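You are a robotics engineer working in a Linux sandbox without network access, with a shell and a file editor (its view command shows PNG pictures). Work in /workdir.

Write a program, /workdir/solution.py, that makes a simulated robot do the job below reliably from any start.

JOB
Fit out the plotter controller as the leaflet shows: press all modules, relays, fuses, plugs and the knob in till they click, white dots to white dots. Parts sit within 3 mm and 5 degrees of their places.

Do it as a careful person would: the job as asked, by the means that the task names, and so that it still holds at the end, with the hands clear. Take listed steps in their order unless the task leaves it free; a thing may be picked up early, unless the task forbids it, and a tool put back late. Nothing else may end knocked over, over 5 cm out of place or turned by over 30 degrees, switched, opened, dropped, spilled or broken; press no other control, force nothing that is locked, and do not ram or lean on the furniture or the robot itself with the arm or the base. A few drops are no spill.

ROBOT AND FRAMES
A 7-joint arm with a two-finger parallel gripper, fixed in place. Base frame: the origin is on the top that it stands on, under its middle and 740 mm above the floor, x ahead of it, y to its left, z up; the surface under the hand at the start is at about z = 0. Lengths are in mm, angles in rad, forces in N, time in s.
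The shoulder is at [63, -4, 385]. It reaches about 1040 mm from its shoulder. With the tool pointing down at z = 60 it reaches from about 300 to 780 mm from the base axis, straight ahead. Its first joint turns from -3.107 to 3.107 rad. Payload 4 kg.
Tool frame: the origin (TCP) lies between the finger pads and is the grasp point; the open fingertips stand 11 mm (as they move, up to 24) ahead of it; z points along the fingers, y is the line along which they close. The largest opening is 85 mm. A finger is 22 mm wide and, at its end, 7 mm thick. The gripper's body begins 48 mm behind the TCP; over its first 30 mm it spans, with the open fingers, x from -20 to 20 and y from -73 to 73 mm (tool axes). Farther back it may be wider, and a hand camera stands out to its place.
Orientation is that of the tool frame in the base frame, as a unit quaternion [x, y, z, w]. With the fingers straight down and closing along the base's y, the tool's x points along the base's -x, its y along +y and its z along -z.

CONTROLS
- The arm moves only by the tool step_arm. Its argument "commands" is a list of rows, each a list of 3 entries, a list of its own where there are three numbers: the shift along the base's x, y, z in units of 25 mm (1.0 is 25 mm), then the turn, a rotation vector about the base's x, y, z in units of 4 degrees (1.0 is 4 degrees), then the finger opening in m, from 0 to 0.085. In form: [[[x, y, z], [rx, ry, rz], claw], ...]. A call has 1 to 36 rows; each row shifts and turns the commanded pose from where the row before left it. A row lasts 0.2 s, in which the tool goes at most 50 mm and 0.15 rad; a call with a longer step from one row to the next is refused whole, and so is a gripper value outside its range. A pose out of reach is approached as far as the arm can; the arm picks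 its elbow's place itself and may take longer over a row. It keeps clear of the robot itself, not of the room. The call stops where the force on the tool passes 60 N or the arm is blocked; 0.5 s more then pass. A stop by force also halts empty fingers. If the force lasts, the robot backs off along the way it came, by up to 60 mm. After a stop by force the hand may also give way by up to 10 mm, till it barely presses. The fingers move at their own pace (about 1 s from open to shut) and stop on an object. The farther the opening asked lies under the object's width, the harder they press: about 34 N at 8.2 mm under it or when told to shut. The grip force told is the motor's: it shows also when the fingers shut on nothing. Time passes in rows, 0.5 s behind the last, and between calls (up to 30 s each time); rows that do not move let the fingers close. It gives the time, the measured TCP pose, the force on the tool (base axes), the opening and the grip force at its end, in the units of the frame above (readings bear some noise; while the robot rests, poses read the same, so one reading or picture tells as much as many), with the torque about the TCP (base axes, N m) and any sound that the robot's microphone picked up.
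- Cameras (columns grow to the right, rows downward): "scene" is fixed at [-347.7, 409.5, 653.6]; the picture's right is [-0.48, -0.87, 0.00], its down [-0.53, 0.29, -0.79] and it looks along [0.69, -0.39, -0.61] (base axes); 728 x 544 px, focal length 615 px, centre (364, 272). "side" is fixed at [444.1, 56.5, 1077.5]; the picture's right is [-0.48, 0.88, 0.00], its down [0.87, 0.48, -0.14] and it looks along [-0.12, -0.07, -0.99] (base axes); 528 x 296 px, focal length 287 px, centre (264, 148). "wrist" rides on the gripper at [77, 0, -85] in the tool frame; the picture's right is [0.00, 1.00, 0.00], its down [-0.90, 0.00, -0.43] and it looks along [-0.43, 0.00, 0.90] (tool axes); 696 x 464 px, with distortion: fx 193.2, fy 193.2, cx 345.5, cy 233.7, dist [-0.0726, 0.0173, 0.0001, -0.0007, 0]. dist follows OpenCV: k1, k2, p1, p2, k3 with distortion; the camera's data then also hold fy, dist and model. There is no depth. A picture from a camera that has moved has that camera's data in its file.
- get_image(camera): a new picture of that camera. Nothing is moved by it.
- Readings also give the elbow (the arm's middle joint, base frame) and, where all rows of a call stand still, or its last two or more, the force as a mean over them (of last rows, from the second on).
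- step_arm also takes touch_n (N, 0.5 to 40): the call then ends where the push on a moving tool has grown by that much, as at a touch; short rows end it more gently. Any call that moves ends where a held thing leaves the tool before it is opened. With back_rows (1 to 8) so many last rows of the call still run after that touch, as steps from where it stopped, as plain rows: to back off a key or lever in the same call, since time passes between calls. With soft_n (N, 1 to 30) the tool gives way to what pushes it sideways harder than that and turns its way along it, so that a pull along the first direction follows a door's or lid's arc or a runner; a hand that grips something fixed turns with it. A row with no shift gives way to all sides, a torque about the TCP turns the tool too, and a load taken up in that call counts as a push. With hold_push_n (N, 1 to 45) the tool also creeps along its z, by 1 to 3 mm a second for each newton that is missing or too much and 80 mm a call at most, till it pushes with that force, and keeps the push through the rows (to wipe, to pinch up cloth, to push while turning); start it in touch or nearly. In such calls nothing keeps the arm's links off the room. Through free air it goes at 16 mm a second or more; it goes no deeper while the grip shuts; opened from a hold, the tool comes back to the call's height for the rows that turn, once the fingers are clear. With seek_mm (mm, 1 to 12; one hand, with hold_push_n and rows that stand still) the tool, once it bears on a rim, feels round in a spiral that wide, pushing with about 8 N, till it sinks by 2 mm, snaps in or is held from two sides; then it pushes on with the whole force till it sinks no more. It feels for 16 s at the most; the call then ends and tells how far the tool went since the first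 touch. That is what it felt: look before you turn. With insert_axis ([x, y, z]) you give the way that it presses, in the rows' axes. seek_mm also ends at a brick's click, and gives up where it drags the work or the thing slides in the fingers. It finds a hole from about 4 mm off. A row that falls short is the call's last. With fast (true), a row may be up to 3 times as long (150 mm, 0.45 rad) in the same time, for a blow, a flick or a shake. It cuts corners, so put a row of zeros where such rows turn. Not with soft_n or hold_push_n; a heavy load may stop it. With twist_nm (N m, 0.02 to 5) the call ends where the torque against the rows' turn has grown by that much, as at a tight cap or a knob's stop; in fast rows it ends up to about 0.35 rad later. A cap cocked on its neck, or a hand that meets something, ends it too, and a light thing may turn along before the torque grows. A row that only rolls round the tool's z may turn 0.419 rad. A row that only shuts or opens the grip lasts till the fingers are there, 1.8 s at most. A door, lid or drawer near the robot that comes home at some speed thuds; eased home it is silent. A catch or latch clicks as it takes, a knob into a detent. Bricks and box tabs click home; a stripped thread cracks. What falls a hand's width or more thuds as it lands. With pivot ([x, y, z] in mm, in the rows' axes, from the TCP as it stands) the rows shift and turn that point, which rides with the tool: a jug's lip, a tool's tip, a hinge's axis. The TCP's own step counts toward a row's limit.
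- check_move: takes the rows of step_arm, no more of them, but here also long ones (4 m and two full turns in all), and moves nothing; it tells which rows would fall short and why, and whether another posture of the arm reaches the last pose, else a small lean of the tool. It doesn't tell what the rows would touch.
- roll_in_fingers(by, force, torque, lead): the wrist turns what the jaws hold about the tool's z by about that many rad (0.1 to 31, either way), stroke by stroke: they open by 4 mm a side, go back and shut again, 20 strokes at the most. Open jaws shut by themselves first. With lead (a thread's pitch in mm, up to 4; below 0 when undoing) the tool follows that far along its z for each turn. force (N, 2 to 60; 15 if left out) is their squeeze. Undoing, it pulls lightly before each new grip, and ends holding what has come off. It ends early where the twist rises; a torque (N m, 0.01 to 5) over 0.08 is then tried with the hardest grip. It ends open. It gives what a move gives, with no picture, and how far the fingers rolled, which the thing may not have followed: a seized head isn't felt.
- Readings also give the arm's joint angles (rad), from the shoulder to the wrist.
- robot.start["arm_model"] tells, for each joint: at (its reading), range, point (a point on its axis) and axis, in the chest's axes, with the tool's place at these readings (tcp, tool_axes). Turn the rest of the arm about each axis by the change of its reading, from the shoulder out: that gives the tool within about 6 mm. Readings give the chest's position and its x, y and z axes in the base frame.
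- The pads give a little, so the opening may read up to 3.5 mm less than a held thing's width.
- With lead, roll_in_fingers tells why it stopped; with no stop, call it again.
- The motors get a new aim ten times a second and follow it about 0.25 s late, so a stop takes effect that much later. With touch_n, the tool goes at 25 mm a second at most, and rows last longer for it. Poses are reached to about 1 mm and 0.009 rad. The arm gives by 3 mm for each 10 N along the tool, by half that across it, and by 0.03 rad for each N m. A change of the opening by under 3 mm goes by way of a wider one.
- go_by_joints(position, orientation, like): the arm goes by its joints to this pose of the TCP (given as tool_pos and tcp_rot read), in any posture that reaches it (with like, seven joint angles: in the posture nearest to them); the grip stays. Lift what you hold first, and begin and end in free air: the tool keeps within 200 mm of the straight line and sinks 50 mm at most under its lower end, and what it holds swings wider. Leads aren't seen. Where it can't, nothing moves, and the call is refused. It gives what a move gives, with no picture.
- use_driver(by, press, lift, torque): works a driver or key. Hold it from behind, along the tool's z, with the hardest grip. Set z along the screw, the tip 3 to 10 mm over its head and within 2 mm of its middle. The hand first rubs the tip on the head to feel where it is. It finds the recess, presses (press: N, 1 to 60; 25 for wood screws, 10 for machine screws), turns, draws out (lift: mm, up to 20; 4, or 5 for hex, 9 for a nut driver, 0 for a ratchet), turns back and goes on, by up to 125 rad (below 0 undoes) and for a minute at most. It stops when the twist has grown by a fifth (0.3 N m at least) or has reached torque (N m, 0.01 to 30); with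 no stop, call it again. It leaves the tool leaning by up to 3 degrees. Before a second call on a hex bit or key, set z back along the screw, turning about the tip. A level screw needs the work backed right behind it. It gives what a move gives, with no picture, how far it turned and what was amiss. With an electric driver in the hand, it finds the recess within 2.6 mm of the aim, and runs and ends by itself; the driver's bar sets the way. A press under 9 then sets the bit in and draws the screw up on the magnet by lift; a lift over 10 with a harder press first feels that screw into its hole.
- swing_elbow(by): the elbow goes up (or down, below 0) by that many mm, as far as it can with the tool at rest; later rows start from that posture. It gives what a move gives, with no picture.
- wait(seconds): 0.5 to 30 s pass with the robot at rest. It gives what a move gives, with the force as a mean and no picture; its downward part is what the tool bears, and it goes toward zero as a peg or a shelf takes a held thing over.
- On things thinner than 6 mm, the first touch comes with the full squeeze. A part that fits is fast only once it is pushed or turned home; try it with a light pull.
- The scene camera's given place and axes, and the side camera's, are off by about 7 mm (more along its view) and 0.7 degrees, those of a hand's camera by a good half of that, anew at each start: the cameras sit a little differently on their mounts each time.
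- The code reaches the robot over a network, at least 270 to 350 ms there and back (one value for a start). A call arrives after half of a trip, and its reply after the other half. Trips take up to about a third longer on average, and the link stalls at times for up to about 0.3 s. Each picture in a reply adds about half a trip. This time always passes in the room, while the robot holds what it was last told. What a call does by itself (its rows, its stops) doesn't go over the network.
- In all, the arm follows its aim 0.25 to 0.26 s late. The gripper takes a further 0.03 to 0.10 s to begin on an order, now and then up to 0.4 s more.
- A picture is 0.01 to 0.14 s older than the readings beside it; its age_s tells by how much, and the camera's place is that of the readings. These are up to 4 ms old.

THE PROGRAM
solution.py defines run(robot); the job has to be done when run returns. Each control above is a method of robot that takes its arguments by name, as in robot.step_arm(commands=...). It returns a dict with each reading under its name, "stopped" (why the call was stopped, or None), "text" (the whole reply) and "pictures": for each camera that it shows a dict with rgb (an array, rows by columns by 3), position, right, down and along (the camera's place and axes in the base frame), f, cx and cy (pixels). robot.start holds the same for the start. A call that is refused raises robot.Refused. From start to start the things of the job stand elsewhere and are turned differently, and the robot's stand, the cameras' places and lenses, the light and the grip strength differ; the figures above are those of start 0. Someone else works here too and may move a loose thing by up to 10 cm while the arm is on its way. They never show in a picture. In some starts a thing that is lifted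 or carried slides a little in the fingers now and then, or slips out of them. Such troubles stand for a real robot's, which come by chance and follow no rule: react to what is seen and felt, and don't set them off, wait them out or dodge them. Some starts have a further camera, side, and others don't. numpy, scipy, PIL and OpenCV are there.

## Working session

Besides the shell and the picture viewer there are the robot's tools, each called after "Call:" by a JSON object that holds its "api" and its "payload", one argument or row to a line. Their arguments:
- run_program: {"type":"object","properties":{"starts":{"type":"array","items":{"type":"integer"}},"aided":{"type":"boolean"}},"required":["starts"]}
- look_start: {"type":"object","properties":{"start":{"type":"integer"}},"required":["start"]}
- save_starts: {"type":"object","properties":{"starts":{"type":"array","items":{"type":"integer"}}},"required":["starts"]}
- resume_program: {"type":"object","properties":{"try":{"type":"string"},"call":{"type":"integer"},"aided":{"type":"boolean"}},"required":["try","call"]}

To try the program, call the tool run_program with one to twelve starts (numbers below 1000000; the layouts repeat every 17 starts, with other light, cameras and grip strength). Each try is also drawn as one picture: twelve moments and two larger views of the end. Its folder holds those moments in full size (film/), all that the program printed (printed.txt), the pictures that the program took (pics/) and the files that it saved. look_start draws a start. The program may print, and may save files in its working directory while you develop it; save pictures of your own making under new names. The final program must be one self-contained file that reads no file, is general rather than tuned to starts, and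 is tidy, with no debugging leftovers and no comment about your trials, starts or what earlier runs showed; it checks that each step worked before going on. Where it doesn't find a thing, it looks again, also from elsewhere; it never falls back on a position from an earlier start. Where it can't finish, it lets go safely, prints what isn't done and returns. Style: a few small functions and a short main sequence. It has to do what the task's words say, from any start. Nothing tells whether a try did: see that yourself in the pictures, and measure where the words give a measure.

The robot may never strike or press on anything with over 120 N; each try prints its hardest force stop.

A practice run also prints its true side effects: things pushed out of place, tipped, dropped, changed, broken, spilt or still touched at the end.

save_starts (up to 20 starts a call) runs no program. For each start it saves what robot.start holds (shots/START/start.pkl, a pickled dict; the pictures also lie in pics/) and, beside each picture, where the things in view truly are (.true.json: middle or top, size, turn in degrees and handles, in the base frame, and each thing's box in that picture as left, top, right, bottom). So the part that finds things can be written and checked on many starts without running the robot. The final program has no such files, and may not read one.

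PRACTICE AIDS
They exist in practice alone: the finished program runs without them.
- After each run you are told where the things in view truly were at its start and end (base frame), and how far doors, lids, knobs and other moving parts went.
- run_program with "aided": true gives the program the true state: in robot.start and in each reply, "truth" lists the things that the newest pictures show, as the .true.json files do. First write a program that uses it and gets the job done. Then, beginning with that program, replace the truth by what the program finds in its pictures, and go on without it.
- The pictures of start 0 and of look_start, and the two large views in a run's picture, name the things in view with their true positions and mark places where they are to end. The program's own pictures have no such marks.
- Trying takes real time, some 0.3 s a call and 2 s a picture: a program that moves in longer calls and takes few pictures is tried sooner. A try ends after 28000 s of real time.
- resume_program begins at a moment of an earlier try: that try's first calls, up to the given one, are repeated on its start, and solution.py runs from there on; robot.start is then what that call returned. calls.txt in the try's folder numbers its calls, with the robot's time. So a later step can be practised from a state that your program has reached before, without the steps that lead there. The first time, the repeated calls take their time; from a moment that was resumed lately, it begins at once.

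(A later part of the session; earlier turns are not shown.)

Call:
{"api": "run_program", "payload": {
  "starts": [19,20,22,23,8,27,28,12,14,16,38,34],
  "aided": true
}}

```text
start 19: the program ran to its end; ended at 1755 s after 753 calls; force stops 0; side effects: none; picture: runs/019_start19/film.png
truly, at the start (base frame, mm): controller main board middle [335.0, 400.0, 21.0], turned -90.0 degrees; purple driver module middle [414.0, 676.0, 20.0], turned 31.0 degrees; purple driver module middle [158.0, 479.0, 11.0], turned 178.0 degrees; purple driver module middle [222.0, 549.0, 20.0], turned -74.0 degrees; purple driver module middle [171.0, 688.0, 11.0], turned -138.0 degrees; green motor plug middle [147.0, 398.0, 11.0], turned -104.0 degrees; green motor plug middle [216.0, 407.0, 11.0], turned -32.0 degrees; green motor plug middle [498.0, 27.0, 11.0], turned 166.0 degrees; green motor plug middle [330.0, 195.0, 20.0], turned -153.0 degrees; orange power plug middle [268.0, 116.0, 20.0], turned -133.0 degrees; red blade fuse middle [381.0, 264.0, 6.0], turned -153.0 degrees; yellow blade fuse middle [355.0, 76.0, 12.0], turned 178.0 degrees; blue relay middle [159.0, 240.0, 8.0], turned -87.0 degrees; blue relay middle [362.0, 12.0, 11.0], turned -124.0 degrees; red processor module middle [246.0, 716.0, 18.0], turned 116.0 degrees; grey display module middle [181.0, 552.0, 12.0], turned -98.0 degrees
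truly, at the end (base frame, mm): controller main board middle [335.0, 400.0, 21.0], turned -90.0 degrees; purple driver module middle [345.0, 354.0, 33.0], turned -90.0 degrees; purple driver module middle [345.0, 438.0, 33.0], turned -90.0 degrees; purple driver module middle [345.0, 396.0, 33.0], turned -90.0 degrees; purple driver module middle [345.0, 480.0, 33.0], turned -90.0 degrees; green motor plug middle [389.0, 438.0, 34.0], turned -90.0 degrees; green motor plug middle [389.0, 354.0, 34.0], turned -90.0 degrees; green motor plug middle [389.0, 480.0, 34.0], turned -90.0 degrees; green motor plug middle [389.0, 396.0, 34.0], turned -90.0 degrees; orange power plug middle [389.0, 314.0, 34.0], turned -90.0 degrees; red blade fuse middle [357.0, 314.0, 32.0], turned -90.0 degrees; yellow blade fuse middle [325.0, 315.0, 32.0], turned -90.0 degrees; blue relay middle [291.0, 344.0, 33.0], turned -89.0 degrees; blue relay middle [291.0, 312.0, 33.0], turned -90.0 degrees; red processor module middle [293.0, 477.0, 31.0], turned -90.0 degrees; grey display module middle [293.0, 418.0, 31.0], turned -90.0 degrees

start 20: the program ran to its end; ended at 1711 s after 711 calls; force stops 0; side effects: none; picture: runs/019_start20/film.png
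truly, at the start (base frame, mm): controller main board middle [450.0, -285.0, 21.0], turned 180.0 degrees; purple driver module middle [822.0, -287.0, 20.0], turned -94.0 degrees; purple driver module middle [703.0, -219.0, 20.0], turned 93.0 degrees; purple driver module middle [773.0, -159.0, 20.0], turned -33.0 degrees; purple driver module middle [327.0, -403.0, 11.0], turned -75.0 degrees; green motor plug middle [203.0, -145.0, 20.0], turned -156.0 degrees; green motor plug middle [93.0, -238.0, 20.0], turned 169.0 degrees; green motor plug middle [338.0, -132.0, 6.0], turned -118.0 degrees; green motor plug middle [222.0, -286.0, 20.0], turned 157.0 degrees; orange power plug middle [361.0, -90.0, 11.0], turned 28.0 degrees; red blade fuse middle [114.0, -170.0, 12.0], turned 163.0 degrees; yellow blade fuse middle [318.0, -27.0, 3.0], turned -155.0 degrees; blue relay middle [106.0, -360.0, 17.0], turned 90.0 degrees; blue relay middle [300.0, -204.0, 20.0], turned 28.0 degrees; red processor module middle [455.0, -165.0, 9.0], turned -28.0 degrees; grey display module middle [626.0, -205.0, 17.0], turned -123.0 degrees
truly, at the end (base frame, mm): controller main board middle [450.0, -285.0, 21.0], turned -180.0 degrees; purple driver module middle [530.0, -295.0, 33.0], turned 180.0 degrees; purple driver module middle [488.0, -295.0, 33.0], turned -180.0 degrees; purple driver module middle [404.0, -295.0, 33.0], turned -180.0 degrees; purple driver module middle [446.0, -295.0, 33.0], turned -180.0 degrees; green motor plug middle [404.0, -339.0, 34.0], turned 180.0 degrees; green motor plug middle [530.0, -339.0, 34.0], turned 180.0 degrees; green motor plug middle [488.0, -339.0, 34.0], turned 179.0 degrees; green motor plug middle [446.0, -339.0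, 34.0], turned 180.0 degrees; orange power plug middle [364.0, -339.0, 34.0], turned 180.0 degrees; red blade fuse middle [364.0, -307.0, 32.0], turned -180.0 degrees; yellow blade fuse middle [364.0, -275.0, 32.0], turned -180.0 degrees; blue relay middle [394.0, -241.0, 33.0], turned -180.0 degrees; blue relay middle [362.0, -241.0, 33.0], turned -180.0 degrees; red processor module middle [527.0, -243.0, 31.0], turned 180.0 degrees; grey display module middle [468.0, -243.0, 31.0], turned 180.0 degrees

start 22: the program ran to its end; ended at 2061 s after 815 calls; force stops 0; side effects: none; picture: runs/019_start22/film.png
truly, at the start (base frame, mm): controller main board middle [391.0, -94.0, 21.0], turned -136.0 degrees; purple driver module middle [324.0, 140.0, 11.0], turned 151.0 degrees; purple driver module middle [613.0, -35.0, 11.0], turned -69.0 degrees; purple driver module middle [480.0, 206.0, 20.0], turned -114.0 degrees; purple driver module middle [397.0, 134.0, 20.0], turned 170.0 degrees; green motor plug middle [212.0, -274.0, 20.0], turned -173.0 degrees; green motor plug middle [54.0, -296.0, 20.0], turned 64.0 degrees; green motor plug middle [267.0, -150.0, 6.0], turned 129.0 degrees; green motor plug middle [234.0, -476.0, 11.0], turned 140.0 degrees; orange power plug middle [220.0, -400.0, 11.0], turned 61.0 degrees; red blade fuse middle [192.0, -306.0, 12.0], turned -118.0 degrees; yellow blade fuse middle [187.0, -93.0, 3.0], turned 41.0 degrees; blue relay middle [78.0, -365.0, 10.0], turned -176.0 degrees; blue relay middle [261.0, -68.0, 11.0], turned -159.0 degrees; red processor module middle [692.0, -73.0, 9.0], turned 68.0 degrees; grey display module middle [658.0, 143.0, 17.0], turned 35.0 degrees
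truly, at the end (base frame, mm): controller main board middle [391.0, -94.0, 21.0], turned -136.0 degrees; purple driver module middle [455.0, -45.0, 33.0], turned -136.0 degrees; purple driver module middle [365.0, -133.0, 33.0], turned -136.0 degrees; purple driver module middle [395.0, -104.0, 33.0], turned -135.0 degrees; purple driver module middle [425.0, -74.0, 33.0], turned -136.0 degrees; green motor plug middle [456.0, -105.0, 34.0], turned -136.0 degrees; green motor plug middle [486.0, -76.0, 34.0], turned -135.0 degrees; green motor plug middle [396.0, -164.0, 34.0], turned -136.0 degrees; green motor plug middle [426.0, -135.0, 34.0], turned -135.0 degrees; orange power plug middle [368.0, -192.0, 34.0], turned -136.0 degrees; red blade fuse middle [345.0, -169.0, 32.0], turned -136.0 degrees; yellow blade fuse middle [323.0, -147.0, 32.0], turned -136.0 degrees; blue relay middle [320.0, -101.0, 33.0], turned -136.0 degrees; blue relay middle [297.0, -124.0, 33.0], turned -136.0 degrees; red processor module middle [416.0, -10.0, 31.0], turned -135.0 degrees; grey display module middle [375.0, -51.0, 31.0], turned -136.0 degrees

start 23: the program ran to its end; ended at 1676 s after 709 calls; force stops 0; side effects: none; picture: runs/019_start23/film.png
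truly, at the start (base frame, mm): controller main board middle [350.0, -335.0, 21.0], turned 180.0 degrees; purple driver module middle [612.0, -235.0, 20.0], turned 71.0 degrees; purple driver module middle [710.0, -231.0, 20.0], turned 75.0 degrees; purple driver module middle [542.0, -207.0, 20.0], turned -97.0 degrees; purple driver module middle [589.0, -144.0, 11.0], turned 83.0 degrees; green motor plug middle [-70.0, -296.0, 11.0], turned -120.0 degrees; green motor plug middle [144.0, -219.0, 20.0], turned -133.0 degrees; green motor plug middle [81.0, -264.0, 20.0], turned 113.0 degrees; green motor plug middle [220.0, -279.0, 6.0], turned -92.0 degrees; orange power plug middle [348.0, -152.0, 11.0], turned 174.0 degrees; red blade fuse middle [235.0, -226.0, 3.0], turned -163.0 degrees; yellow blade fuse middle [-5.0, -422.0, 12.0], turned -148.0 degrees; blue relay middle [415.0, -108.0, 11.0], turned -118.0 degrees; blue relay middle [81.0, -498.0, 11.0], turned -117.0 degrees; red processor module middle [586.0, -339.0, 18.0], turned 55.0 degrees; grey display module middle [511.0, -307.0, 17.0], turned -10.0 degrees
truly, at the end (base frame, mm): controller main board middle [350.0, -335.0, 21.0], turned 180.0 degrees; purple driver module middle [388.0, -345.0, 33.0], turned -180.0 degrees; purple driver module middle [346.0, -345.0, 33.0], turned 180.0 degrees; purple driver module middle [304.0, -345.0, 33.0], turned -180.0 degrees; purple driver module middle [430.0, -345.0, 33.0], turned -180.0 degrees; green motor plug middle [430.0, -389.0, 34.0], turned 180.0 degrees; green motor plug middle [388.0, -389.0, 34.0], turned 180.0 degrees; green motor plug middle [346.0, -389.0, 34.0], turned 180.0 degrees; green motor plug middle [304.0, -389.0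, 34.0], turned 180.0 degrees; orange power plug middle [264.0, -389.0, 34.0], turned -180.0 degrees; red blade fuse middle [264.0, -357.0, 32.0], turned 180.0 degrees; yellow blade fuse middle [264.0, -325.0, 32.0], turned 180.0 degrees; blue relay middle [294.0, -291.0, 33.0], turned 180.0 degrees; blue relay middle [262.0, -291.0, 33.0], turned -180.0 degrees; red processor module middle [427.0, -293.0, 31.0], turned -180.0 degrees; grey display module middle [368.0, -293.0, 31.0], turned 180.0 degrees

start 8: the program ran to its end; ended at 1974 s after 858 calls; force stops 0; side effects: none; picture: runs/019_start8/film.png
truly, at the start (base frame, mm): controller main board middle [295.0, 333.0, 21.0], turned -1.0 degrees; purple driver module middle [39.0, 319.0, 20.0], turned 166.0 degrees; purple driver module middle [13.0, 476.0, 8.0], turned 5.0 degrees; purple driver module middle [53.0, 419.0, 20.0], turned 12.0 degrees; purple driver module middle [-90.0, 273.0, 11.0], turned -162.0 degrees; green motor plug middle [456.0, 233.0, 20.0], turned -35.0 degrees; green motor plug middle [641.0, 316.0, 20.0], turned 171.0 degrees; green motor plug middle [667.0, 468.0, 11.0], turned -64.0 degrees; green motor plug middle [739.0, 284.0, 11.0], turned 110.0 degrees; orange power plug middle [573.0, 240.0, 20.0], turned -80.0 degrees; red blade fuse middle [614.0, 213.0, 12.0], turned -164.0 degrees; yellow blade fuse middle [414.0, 129.0, 3.0], turned 146.0 degrees; blue relay middle [519.0, 319.0, 20.0], turned -47.0 degrees; blue relay middle [444.0, 185.0, 11.0], turned 67.0 degrees; red processor module middle [201.0, 444.0, 9.0], turned 3.0 degrees; grey display module middle [308.0, 185.0, 8.0], turned -116.0 degrees
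truly, at the end (base frame, mm): controller main board middle [295.0, 333.0, 21.0], turned -1.0 degrees; purple driver module middle [341.0, 342.0, 33.0], turned -1.0 degrees; purple driver module middle [299.0, 343.0, 33.0], turned -1.0 degrees; purple driver module middle [215.0, 343.0, 33.0], turned -1.0 degrees; purple driver module middle [257.0, 343.0, 33.0], turned -1.0 degrees; green motor plug middle [300.0, 387.0, 34.0], turned -1.0 degrees; green motor plug middle [216.0, 387.0, 34.0], turned 0.0 degrees; green motor plug middle [342.0, 386.0, 34.0], turned 0.0 degrees; green motor plug middle [258.0, 387.0, 34.0], turned -1.0 degrees; orange power plug middle [382.0, 386.0, 34.0], turned 0.0 degrees; red blade fuse middle [382.0, 354.0, 32.0], turned -1.0 degrees; yellow blade fuse middle [381.0, 322.0, 32.0], turned -1.0 degrees; blue relay middle [351.0, 288.0, 33.0], turned -1.0 degrees; blue relay middle [383.0, 288.0, 33.0], turned -1.0 degrees; red processor module middle [218.0, 291.0, 31.0], turned -1.0 degrees; grey display module middle [277.0, 291.0, 31.0], turned -1.0 degrees

start 27: the program ran to its end; ended at 1807 s after 715 calls; force stops 0; side effects: none; picture: runs/019_start27/film.png
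truly, at the start (base frame, mm): controller main board middle [357.0, 81.0, 21.0], turned 135.0 degrees; purple driver module middle [165.0, 123.0, 20.0], turned -144.0 degrees; purple driver module middle [53.0, 269.0, 20.0], turned -162.0 degrees; purple driver module middle [269.0, 421.0, 11.0], turned 55.0 degrees; purple driver module middle [432.0, 167.0, 11.0], turned -36.0 degrees; green motor plug middle [309.0, -72.0, 11.0], turned 140.0 degrees; green motor plug middle [557.0, -98.0, 20.0], turned -128.0 degrees; green motor plug middle [515.0, 116.0, 11.0], turned -72.0 degrees; green motor plug middle [485.0, -236.0, 20.0], turned 45.0 degrees; orange power plug middle [689.0, 40.0, 11.0], turned 12.0 degrees; red blade fuse middle [563.0, -2.0, 12.0], turned -90.0 degrees; yellow blade fuse middle [638.0, -179.0, 12.0], turned -137.0 degrees; blue relay middle [333.0, -102.0, 11.0], turned 97.0 degrees; blue relay middle [817.0, -90.0, 11.0], turned -98.0 degrees; red processor module middle [121.0, 253.0, 18.0], turned -76.0 degrees; grey display module middle [285.0, 465.0, 8.0], turned -37.0 degrees
truly, at the end (base frame, mm): controller main board middle [357.0, 81.0, 21.0], turned 135.0 degrees; purple driver module middle [318.0, 107.0, 33.0], turned 135.0 degrees; purple driver module middle [406.0, 17.0, 33.0], turned 135.0 degrees; purple driver module middle [347.0, 77.0, 33.0], turned 135.0 degrees; purple driver module middle [377.0, 47.0, 33.0], turned 134.0 degrees; green motor plug middle [345.0, 16.0, 34.0], turned 134.0 degrees; green motor plug middle [286.0, 76.0, 34.0], turned 135.0 degrees; green motor plug middle [375.0, -14.0, 34.0], turned 134.0 degrees; green motor plug middle [316.0, 46.0, 34.0], turned 135.0 degrees;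 orange power plug middle [258.0, 104.0, 34.0], turned 134.0 degrees; red blade fuse middle [281.0, 127.0, 32.0], turned -45.0 degrees; yellow blade fuse middle [304.0, 149.0, 32.0], turned -45.0 degrees; blue relay middle [349.0, 152.0, 33.0], turned 134.0 degrees; blue relay middle [327.0, 175.0, 33.0], turned 134.0 degrees; red processor module middle [119.0, 188.0, 18.0], turned -76.0 degrees; grey display module middle [400.0, 98.0, 31.0], turned 135.0 degrees

start 28: the program crashed; ended at 3886 s after 1390 calls; force stops 0; side effects: none; picture: runs/019_start28/film.png
truly, at the start (base frame, mm): controller main board middle [330.0, 211.0, 21.0], turned 6.0 degrees; purple driver module middle [403.0, 517.0, 20.0], turned 77.0 degrees; purple driver module middle [298.0, 462.0, 20.0], turned 130.0 degrees; purple driver module middle [476.0, 354.0, 11.0], turned 159.0 degrees; purple driver module middle [237.0, 494.0, 20.0], turned -108.0 degrees; green motor plug middle [354.0, -204.0, 6.0], turned -94.0 degrees; green motor plug middle [246.0, -171.0, 20.0], turned -111.0 degrees; green motor plug middle [171.0, -4.0, 11.0], turned 83.0 degrees; green motor plug middle [271.0, -107.0, 20.0], turned -164.0 degrees; orange power plug middle [331.0, -88.0, 20.0], turned 165.0 degrees; red blade fuse middle [412.0, -195.0, 3.0], turned 168.0 degrees; yellow blade fuse middle [207.0, -237.0, 3.0], turned -177.0 degrees; blue relay middle [137.0, 261.0, 11.0], turned 3.0 degrees; blue relay middle [283.0, -192.0, 10.0], turned -9.0 degrees; red processor module middle [20.0, 442.0, 9.0], turned 119.0 degrees; grey display module middle [334.0, 402.0, 17.0], turned 151.0 degrees
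truly, at the end (base frame, mm): controller main board middle [330.0, 211.0, 21.0], turned 6.0 degrees; purple driver module middle [374.0, 226.0, 33.0], turned 6.0 degrees; purple driver module middle [333.0, 221.0, 33.0], turned 6.0 degrees; purple driver module middle [291.0, 217.0, 33.0], turned 5.0 degrees; purple driver module middle [249.0, 213.0, 33.0], turned 6.0 degrees; green motor plug middle [245.0, 257.0, 34.0], turned 5.0 degrees; green motor plug middle [370.0, 269.0, 34.0], turned 6.0 degrees; green motor plug middle [329.0, 265.0, 34.0], turned 6.0 degrees; green motor plug middle [287.0, 261.0, 34.0], turned 6.0 degrees; orange power plug middle [410.0, 273.0, 34.0], turned 6.0 degrees; red blade fuse middle [414.0, 241.0, 32.0], turned -174.0 degrees; yellow blade fuse middle [417.0, 209.0, 32.0], turned 6.0 degrees; blue relay middle [390.0, 173.0, 33.0], turned 5.0 degrees; blue relay middle [422.0, 176.0, 33.0], turned 5.0 degrees; red processor module middle [257.0, 162.0, 31.0], turned 6.0 degrees; grey display module middle [316.0, 167.0, 31.0], turned 6.0 degrees

  File "<frozen runpy>", line 203, in _run_module_as_main
  File "<frozen runpy>", line 88, in _run_code
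  File "solution.py", line 1622, in run
    try: _run(Spy(robot))
         ~~~~^^^^^^^^^^^^
  File "solution.py", line 1543, in run
    fitter.fit_all(kind)
    ~~~~~~~~~~~~~~^^^^^^
  File "solution.py", line 1518, in fit_all
    bench.search(kind)
    ~~~~~~~~~~~~^^^^^^
  File "solution.py", line 1186, in search
    self.search_table([kind.colour])
    ~~~~~~~~~~~~~~~~~^^^^^^^^^^^^^^^
  File "solution.py", line 1585, in g
    t=_time.process_time();r=f(*a,**k)
                             ~^^^^^^^^
  File "solution.py", line 1158, in search_table
    self.follow_up(spots(self.off_board(views), self.frame, ((0, 1070), (-570, 170), (4, 21))), colours)
    ~~~~~~~~~~~~~~^^^^^^^^^^^^^^^^^^^^^^^^^^^^^^^^^^^^^^^^^^^^^^^^^^^^^^^^^^^^^^^^^^^^^^^^^^^^^^^^^^^^^^
  File "solution.py", line 1147, in follow_up
    part = self.inspect(spot, colour)
  File "solution.py", line 1585, in g
    t=_time.process_time();r=f(*a,**k)
                             ~^^^^^^^^
  File "solution.py", line 1119, in inspect
    views = self.look_over([spot] * 3, 100, 35, vary=True)
  File "solution.py", line 1029, in look_over
    views.append(self.look_at(target, distance, slant, views if vary else ()))
                 ~~~~~~~~~~~~^^^^^^^^^^^^^^^^^^^^^^^^^^^^^^^^^^^^^^^^^^^^^^^^
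  File "solution.py", line 1020, in look_at
    arm.travel(poses[some[best]], postures[best], obstacles)
    ~~~~~~~~~~^^^^^^^^^^^^^^^^^^^^^^^^^^^^^^^^^^^^^^^^^^^^^^
  File "solution.py", line 531, in travel
    arrived = self.swing(joints)
  File "solution.py", line 516, in swing
    self.read(self.robot.go_by_joints(position=self.aim[:3, 3].tolist(), like=joints.tolist(),
    ~~~~~~~~~^^^^^^^^^^^^^^^^^^^^^^^^^^^^^^^^^^^^^^^^^^^^^^^^^^^^^^^^^^^^^^^^^^^^^^^^^^^^^^^^^
                                      orientation=Rotation.from_matrix(self.aim[:3, :3]).as_quat().tolist()))
                                      ^^^^^^^^^^^^^^^^^^^^^^^^^^^^^^^^^^^^^^^^^^^^^^^^^^^^^^^^^^^^^^^^^^^^^^^
  File "solution.py", line 1586, in g
    if after: after(r,round(_time.process_time()-t,1),*a,**k)
              ~~~~~^^^^^^^^^^^^^^^^^^^^^^^^^^^^^^^^^^^^^^^^^^
  File "solution.py", line 1614, in _inhand
    assert _time.time()-_T0<4200,'dev time limit'
           ^^^^^^^^^^^^^^^^^^^^^
AssertionError: dev time limit

start 12: the program crashed; ended at 3956 s after 1326 calls; force stops 0; side effects: none; picture: runs/019_start12/film.png
truly, at the start (base frame, mm): controller main board middle [458.0, -228.0, 21.0], turned -101.0 degrees; purple driver module middle [852.0, -233.0, 8.0], turned -98.0 degrees; purple driver module middle [769.0, -292.0, 20.0], turned 83.0 degrees; purple driver module middle [609.0, -368.0, 20.0], turned 174.0 degrees; purple driver module middle [568.0, -393.0, 11.0], turned -88.0 degrees; green motor plug middle [327.0, -291.0, 11.0], turned 15.0 degrees; green motor plug middle [62.0, -259.0, 11.0], turned -57.0 degrees; green motor plug middle [101.0, -217.0, 20.0], turned -106.0 degrees; green motor plug middle [197.0, -410.0, 11.0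], turned 3.0 degrees; orange power plug middle [383.0, -396.0, 11.0], turned -103.0 degrees; red blade fuse middle [321.0, -236.0, 3.0], turned 175.0 degrees; yellow blade fuse middle [176.0, -480.0, 3.0], turned 128.0 degrees; blue relay middle [273.0, -410.0, 10.0], turned 163.0 degrees; blue relay middle [247.0, -389.0, 11.0], turned -87.0 degrees; red processor module middle [734.0, -480.0, 9.0], turned -174.0 degrees; grey display module middle [718.0, -171.0, 17.0], turned 124.0 degrees
truly, at the end (base frame, mm): controller main board middle [458.0, -229.0, 21.0], turned -101.0 degrees; purple driver module middle [861.0, -120.0, 8.0], turned -158.0 degrees; purple driver module middle [483.0, -152.0, 33.0], turned -101.0 degrees; purple driver module middle [475.0, -193.0, 33.0], turned -100.0 degrees; purple driver module middle [460.0, -276.0, 33.0], turned -101.0 degrees; green motor plug middle [518.0, -201.0, 34.0], turned -101.0 degrees; green motor plug middle [503.0, -284.0, 34.0], turned -101.0 degrees; green motor plug middle [511.0, -243.0, 34.0], turned -101.0 degrees; green motor plug middle [526.0, -160.0, 34.0], turned -101.0 degrees; orange power plug middle [496.0, -323.0, 34.0], turned -100.0 degrees; red blade fuse middle [464.0, -318.0, 33.0], turned -101.0 degrees; yellow blade fuse middle [433.0, -312.0, 32.0], turned -101.0 degrees; blue relay middle [405.0, -276.0, 33.0], turned -101.0 degrees; blue relay middle [399.0, -307.0, 33.0], turned -101.0 degrees; red processor module middle [431.0, -146.0, 31.0], turned -101.0 degrees; grey display module middle [420.0, -203.0, 31.0], turned -100.0 degrees
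Traceback (most recent call last):
  File "solution.py", line 1622, in run
    try: _run(Spy(robot))
         ~~~~^^^^^^^^^^^^
  File "solution.py", line 1543, in run
    fitter.fit_all(kind)
    ~~~~~~~~~~~~~~^^^^^^
  File "solution.py", line 1518, in fit_all
    bench.search(kind)
    ~~~~~~~~~~~~^^^^^^
  File "solution.py", line 1186, in search
    self.search_table([kind.colour])
    ~~~~~~~~~~~~~~~~~^^^^^^^^^^^^^^^
  File "solution.py", line 1585, in g
    t=_time.process_time();r=f(*a,**k)
                             ~^^^^^^^^
  File "solution.py", line 1158, in search_table
    self.follow_up(spots(self.off_board(views), self.frame, ((0, 1070), (-570, 170), (4, 21))), colours)
    ~~~~~~~~~~~~~~^^^^^^^^^^^^^^^^^^^^^^^^^^^^^^^^^^^^^^^^^^^^^^^^^^^^^^^^^^^^^^^^^^^^^^^^^^^^^^^^^^^^^^
  File "solution.py", line 1147, in follow_up
    part = self.inspect(spot, colour)
  File "solution.py", line 1585, in g
    t=_time.process_time();r=f(*a,**k)
                             ~^^^^^^^^
  File "solution.py", line 1129, in inspect
    views.append(self.look_at(part.middle, 100, 45, views))
                 ~~~~~~~~~~~~^^^^^^^^^^^^^^^^^^^^^^^^^^^^^
  File "solution.py", line 1020, in look_at
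    arm.travel(poses[some[best]], postures[best], obstacles)
    ~~~~~~~~~~^^^^^^^^^^^^^^^^^^^^^^^^^^^^^^^^^^^^^^^^^^^^^^
  File "solution.py", line 531, in travel
    arrived = self.swing(joints)
  File "solution.py", line 516, in swing
    self.read(self.robot.go_by_joints(position=self.aim[:3, 3].tolist(), like=joints.tolist(),
    ~~~~~~~~~^^^^^^^^^^^^^^^^^^^^^^^^^^^^^^^^^^^^^^^^^^^^^^^^^^^^^^^^^^^^^^^^^^^^^^^^^^^^^^^^^
  File "solution.py", line 1586, in g
    if after: after(r,round(_time.process_time()-t,1),*a,**k)
              ~~~~~^^^^^^^^^^^^^^^^^^^^^^^^^^^^^^^^^^^^^^^^^^
  File "solution.py", line 1614, in _inhand
    assert _time.time()-_T0<4200,'dev time limit'
           ^^^^^^^^^^^^^^^^^^^^^
AssertionError: dev time limit

start 14: the program ran to its end; ended at 1624 s after 702 calls; force stops 0; side effects: none; picture: runs/019_start14/film.png
truly, at the start (base frame, mm): controller main board middle [285.0, 400.0, 21.0], turned -90.0 degrees; purple driver module middle [161.0, 506.0, 11.0], turned -83.0 degrees; purple driver module middle [180.0, 639.0, 20.0], turned 163.0 degrees; purple driver module middle [40.0, 506.0, 11.0], turned 94.0 degrees; purple driver module middle [40.0, 670.0, 11.0], turned 160.0 degrees; green motor plug middle [407.0, 290.0, 11.0], turned -117.0 degrees; green motor plug middle [138.0, 287.0, 11.0], turned -51.0 degrees; green motor plug middle [231.0, 74.0, 20.0], turned -27.0 degrees; green motor plug middle [391.0, 248.0, 11.0], turned -137.0 degrees; orange power plug middle [353.0, 66.0, 20.0], turned 26.0 degrees; red blade fuse middle [532.0, 114.0, 3.0], turned 16.0 degrees; yellow blade fuse middle [416.0, 95.0, 3.0], turned -30.0 degrees; blue relay middle [50.0, 373.0, 11.0], turned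 146.0 degrees; blue relay middle [139.0, 152.0, 20.0], turned 140.0 degrees; red processor module middle [284.0, 765.0, 18.0], turned 20.0 degrees; grey display module middle [112.0, 400.0, 8.0], turned 43.0 degrees
truly, at the end (base frame, mm): controller main board middle [285.0, 400.0, 21.0], turned -90.0 degrees; purple driver module middle [295.0, 438.0, 33.0], turned -90.0 degrees; purple driver module middle [295.0, 480.0, 33.0], turned -90.0 degrees; purple driver module middle [295.0, 354.0, 33.0], turned -90.0 degrees; purple driver module middle [295.0, 396.0, 33.0], turned -90.0 degrees; green motor plug middle [339.0, 397.0, 34.0], turned -90.0 degrees; green motor plug middle [339.0, 355.0, 34.0], turned -90.0 degrees; green motor plug middle [339.0, 481.0, 34.0], turned -90.0 degrees; green motor plug middle [339.0, 439.0, 34.0], turned -90.0 degrees; orange power plug middle [339.0, 315.0, 34.0], turned -90.0 degrees; red blade fuse middle [307.0, 314.0, 32.0], turned 90.0 degrees; yellow blade fuse middle [275.0, 314.0, 32.0], turned -90.0 degrees; blue relay middle [241.0, 312.0, 33.0], turned -90.0 degrees; blue relay middle [241.0, 344.0, 33.0], turned -90.0 degrees; red processor module middle [243.0, 477.0, 31.0], turned -90.0 degrees; grey display module middle [243.0, 418.0, 31.0], turned -90.0 degrees

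start 16: the program ran to its end; ended at 2563 s after 943 calls; force stops 0; side effects: none; picture: runs/019_start16/film.png
truly, at the start (base frame, mm): controller main board middle [520.0, 46.0, 21.0], turned -135.0 degrees; purple driver module middle [699.0, 194.0, 20.0], turned 62.0 degrees; purple driver module middle [705.0, 342.0, 20.0], turned 142.0 degrees; purple driver module middle [633.0, 146.0, 20.0], turned -87.0 degrees; purple driver module middle [778.0, 304.0, 20.0], turned 19.0 degrees; green motor plug middle [389.0, 184.0, 11.0], turned -80.0 degrees; green motor plug middle [223.0, -170.0, 20.0], turned 136.0 degrees; green motor plug middle [414.0, -296.0, 11.0], turned -102.0 degrees; green motor plug middle [451.0, -173.0, 11.0], turned 98.0 degrees; orange power plug middle [346.0, -144.0, 20.0], turned 6.0 degrees; red blade fuse middle [469.0, -99.0, 7.0], turned 139.0 degrees; yellow blade fuse middle [491.0, -306.0, 3.0], turned -109.0 degrees; blue relay middle [414.0, 105.0, 11.0], turned 12.0 degrees; blue relay middle [372.0, 5.0, 10.0], turned 158.0 degrees; red processor module middle [675.0, 278.0, 18.0], turned -18.0 degrees; grey display module middle [492.0, 223.0, 8.0], turned 2.0 degrees
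truly, at the end (base frame, mm): controller main board middle [520.0, 46.0, 21.0], turned -135.0 degrees; purple driver module middle [554.0, 66.0, 33.0], turned -135.0 degrees; purple driver module middle [583.0, 95.0, 33.0], turned -135.0 degrees; purple driver module middle [494.0, 6.0, 33.0], turned -135.0 degrees; purple driver module middle [524.0, 36.0, 33.0], turned -135.0 degrees; green motor plug middle [585.0, 35.0, 34.0], turned -135.0 degrees; green motor plug middle [526.0, -25.0, 34.0], turned -135.0 degrees; green motor plug middle [555.0, 5.0, 34.0], turned -135.0 degrees; green motor plug middle [615.0, 65.0, 34.0], turned -136.0 degrees; orange power plug middle [497.0, -53.0, 34.0], turned -135.0 degrees; red blade fuse middle [475.0, -30.0, 33.0], turned -135.0 degrees; yellow blade fuse middle [452.0, -7.0, 32.0], turned -135.0 degrees; blue relay middle [449.0, 38.0, 33.0], turned -135.0 degrees; blue relay middle [427.0, 15.0, 33.0], turned -135.0 degrees; red processor module middle [544.0, 130.0, 32.0], turned -135.0 degrees; grey display module middle [503.0, 89.0, 31.0], turned -135.0 degrees

start 38: the program ran to its end; ended at 1552 s after 661 calls; force stops 0; side effects: none; picture: runs/019_start38/film.png
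truly, at the start (base frame, mm): controller main board middle [439.0, -115.0, 21.0], turned 99.0 degrees; purple driver module middle [829.0, -445.0, 11.0], turned -151.0 degrees; purple driver module middle [672.0, -96.0, 11.0], turned -126.0 degrees; purple driver module middle [381.0, -322.0, 11.0], turned -91.0 degrees; purple driver module middle [700.0, -204.0, 20.0], turned 97.0 degrees; green motor plug middle [246.0, -244.0, 20.0], turned 69.0 degrees; green motor plug middle [50.0, -272.0, 6.0], turned 118.0 degrees; green motor plug middle [81.0, -408.0, 6.0], turned 17.0 degrees; green motor plug middle [35.0, -207.0, 6.0], turned -93.0 degrees; orange power plug middle [581.0, -255.0, 11.0], turned 56.0 degrees; red blade fuse middle [129.0, -397.0, 3.0], turned 93.0 degrees; yellow blade fuse middle [345.0, -373.0, 3.0], turned 117.0 degrees; blue relay middle [440.0, -371.0, 11.0], turned 13.0 degrees; blue relay middle [207.0, -485.0, 11.0], turned 137.0 degrees; red processor module middle [649.0, -165.0, 18.0], turned 75.0 degrees; grey display module middle [795.0, -183.0, 17.0], turned 24.0 degrees
truly, at the end (base frame, mm): controller main board middle [439.0, -115.0, 21.0], turned 99.0 degrees; purple driver module middle [441.0, -196.0, 33.0], turned 98.0 degrees; purple driver module middle [435.0, -154.0, 33.0], turned 99.0 degrees; purple driver module middle [422.0, -71.0, 33.0], turned 99.0 degrees; purple driver module middle [429.0, -113.0, 33.0], turned 99.0 degrees; green motor plug middle [385.0, -119.0, 34.0], turned 99.0 degrees; green motor plug middle [379.0, -78.0, 34.0], turned 99.0 degrees; green motor plug middle [391.0, -161.0, 34.0], turned 99.0 degrees; green motor plug middle [398.0, -202.0, 34.0], turned 99.0 degrees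; orange power plug middle [373.0, -38.0, 34.0], turned 99.0 degrees; red blade fuse middle [404.0, -34.0, 32.0], turned 99.0 degrees; yellow blade fuse middle [436.0, -29.0, 32.0], turned -81.0 degrees; blue relay middle [474.0, -53.0, 33.0], turned 99.0 degrees; blue relay middle [469.0, -21.0, 33.0], turned 99.0 degrees; red processor module middle [492.0, -185.0, 31.0], turned 99.0 degrees; grey display module middle [483.0, -127.0, 31.0], turned 99.0 degrees

start 34: the program ran to its end; ended at 1697 s after 725 calls; force stops 0; side effects: none; picture: runs/019_start34/film.png
truly, at the start (base frame, mm): controller main board middle [378.0, 95.0, 21.0], turned -45.0 degrees; purple driver module middle [285.0, 339.0, 11.0], turned -96.0 degrees; purple driver module middle [327.0, 254.0, 20.0], turned 57.0 degrees; purple driver module middle [309.0, -55.0, 11.0], turned -1.0 degrees; purple driver module middle [403.0, 233.0, 11.0], turned 6.0 degrees; green motor plug middle [254.0, -12.0, 11.0], turned -122.0 degrees; green motor plug middle [470.0, -83.0, 20.0], turned 125.0 degrees; green motor plug middle [444.0, -25.0, 6.0], turned -118.0 degrees; green motor plug middle [426.0, -147.0, 20.0], turned -123.0 degrees; orange power plug middle [423.0, -203.0, 8.0], turned -145.0 degrees; red blade fuse middle [562.0, -2.0, 13.0], turned 57.0 degrees; yellow blade fuse middle [585.0, -83.0, 12.0], turned 17.0 degrees; blue relay middle [689.0, 39.0, 11.0], turned 132.0 degrees; blue relay middle [684.0, -179.0, 11.0], turned 168.0 degrees; red processor module middle [207.0, 154.0, 18.0], turned 77.0 degrees; grey display module middle [54.0, 307.0, 13.0], turned 3.0 degrees
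truly, at the end (base frame, mm): controller main board middle [378.0, 95.0, 21.0], turned -45.0 degrees; purple driver module middle [329.0, 159.0, 33.0], turned -45.0 degrees; purple driver module middle [388.0, 100.0, 33.0], turned -45.0 degrees; purple driver module middle [359.0, 129.0, 33.0], turned -45.0 degrees; purple driver module middle [418.0, 70.0, 33.0], turned -45.0 degrees; green motor plug middle [419.0, 131.0, 34.0], turned -46.0 degrees; green motor plug middle [390.0, 160.0, 34.0], turned -45.0 degrees; green motor plug middle [360.0, 190.0, 34.0], turned -45.0 degrees; green motor plug middle [449.0, 101.0, 34.0], turned -45.0 degrees; orange power plug middle [477.0, 73.0, 34.0], turned -45.0 degrees; red blade fuse middle [455.0, 50.0, 32.0], turned -45.0 degrees; yellow blade fuse middle [432.0, 28.0, 32.0], turned -45.0 degrees; blue relay middle [387.0, 25.0, 33.0], turned -45.0 degrees; blue relay middle [410.0, 2.0, 33.0], turned -45.0 degrees; red processor module middle [295.0, 120.0, 31.0], turned -45.0 degrees; grey display module middle [336.0, 78.0, 31.0], turned -45.0 degrees
```

```bash
cd /workdir; ls runs | grep 019; for d in runs/019_*; do echo $d $(grep -c '^++' $d/log.txt) $(grep -c '^!!' $d/log.txt); done; wc -l src/*.py
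```

```text
019_start12
019_start14
019_start16
019_start19
019_start20
019_start22
019_start23
019_start27
019_start28
019_start34
019_start38
019_start8
runs/019_start12 14 9
runs/019_start14 16 1
runs/019_start16 16 1
runs/019_start19 16 0
runs/019_start20 16 1
runs/019_start22 15 8
runs/019_start23 16 0
runs/019_start27 15 8
runs/019_start28 15 3
runs/019_start34 16 1
runs/019_start38 16 0
runs/019_start8 16 0
  181 src/a_base.py
  120 src/b_things.py
  243 src/c_arm.py
  133 src/d_see.py
  129 src/e_fit.py
  160 src/f_parts.py
  226 src/g_bench.py
  163 src/h_grasp.py
  192 src/i_job.py
 1547 total
```

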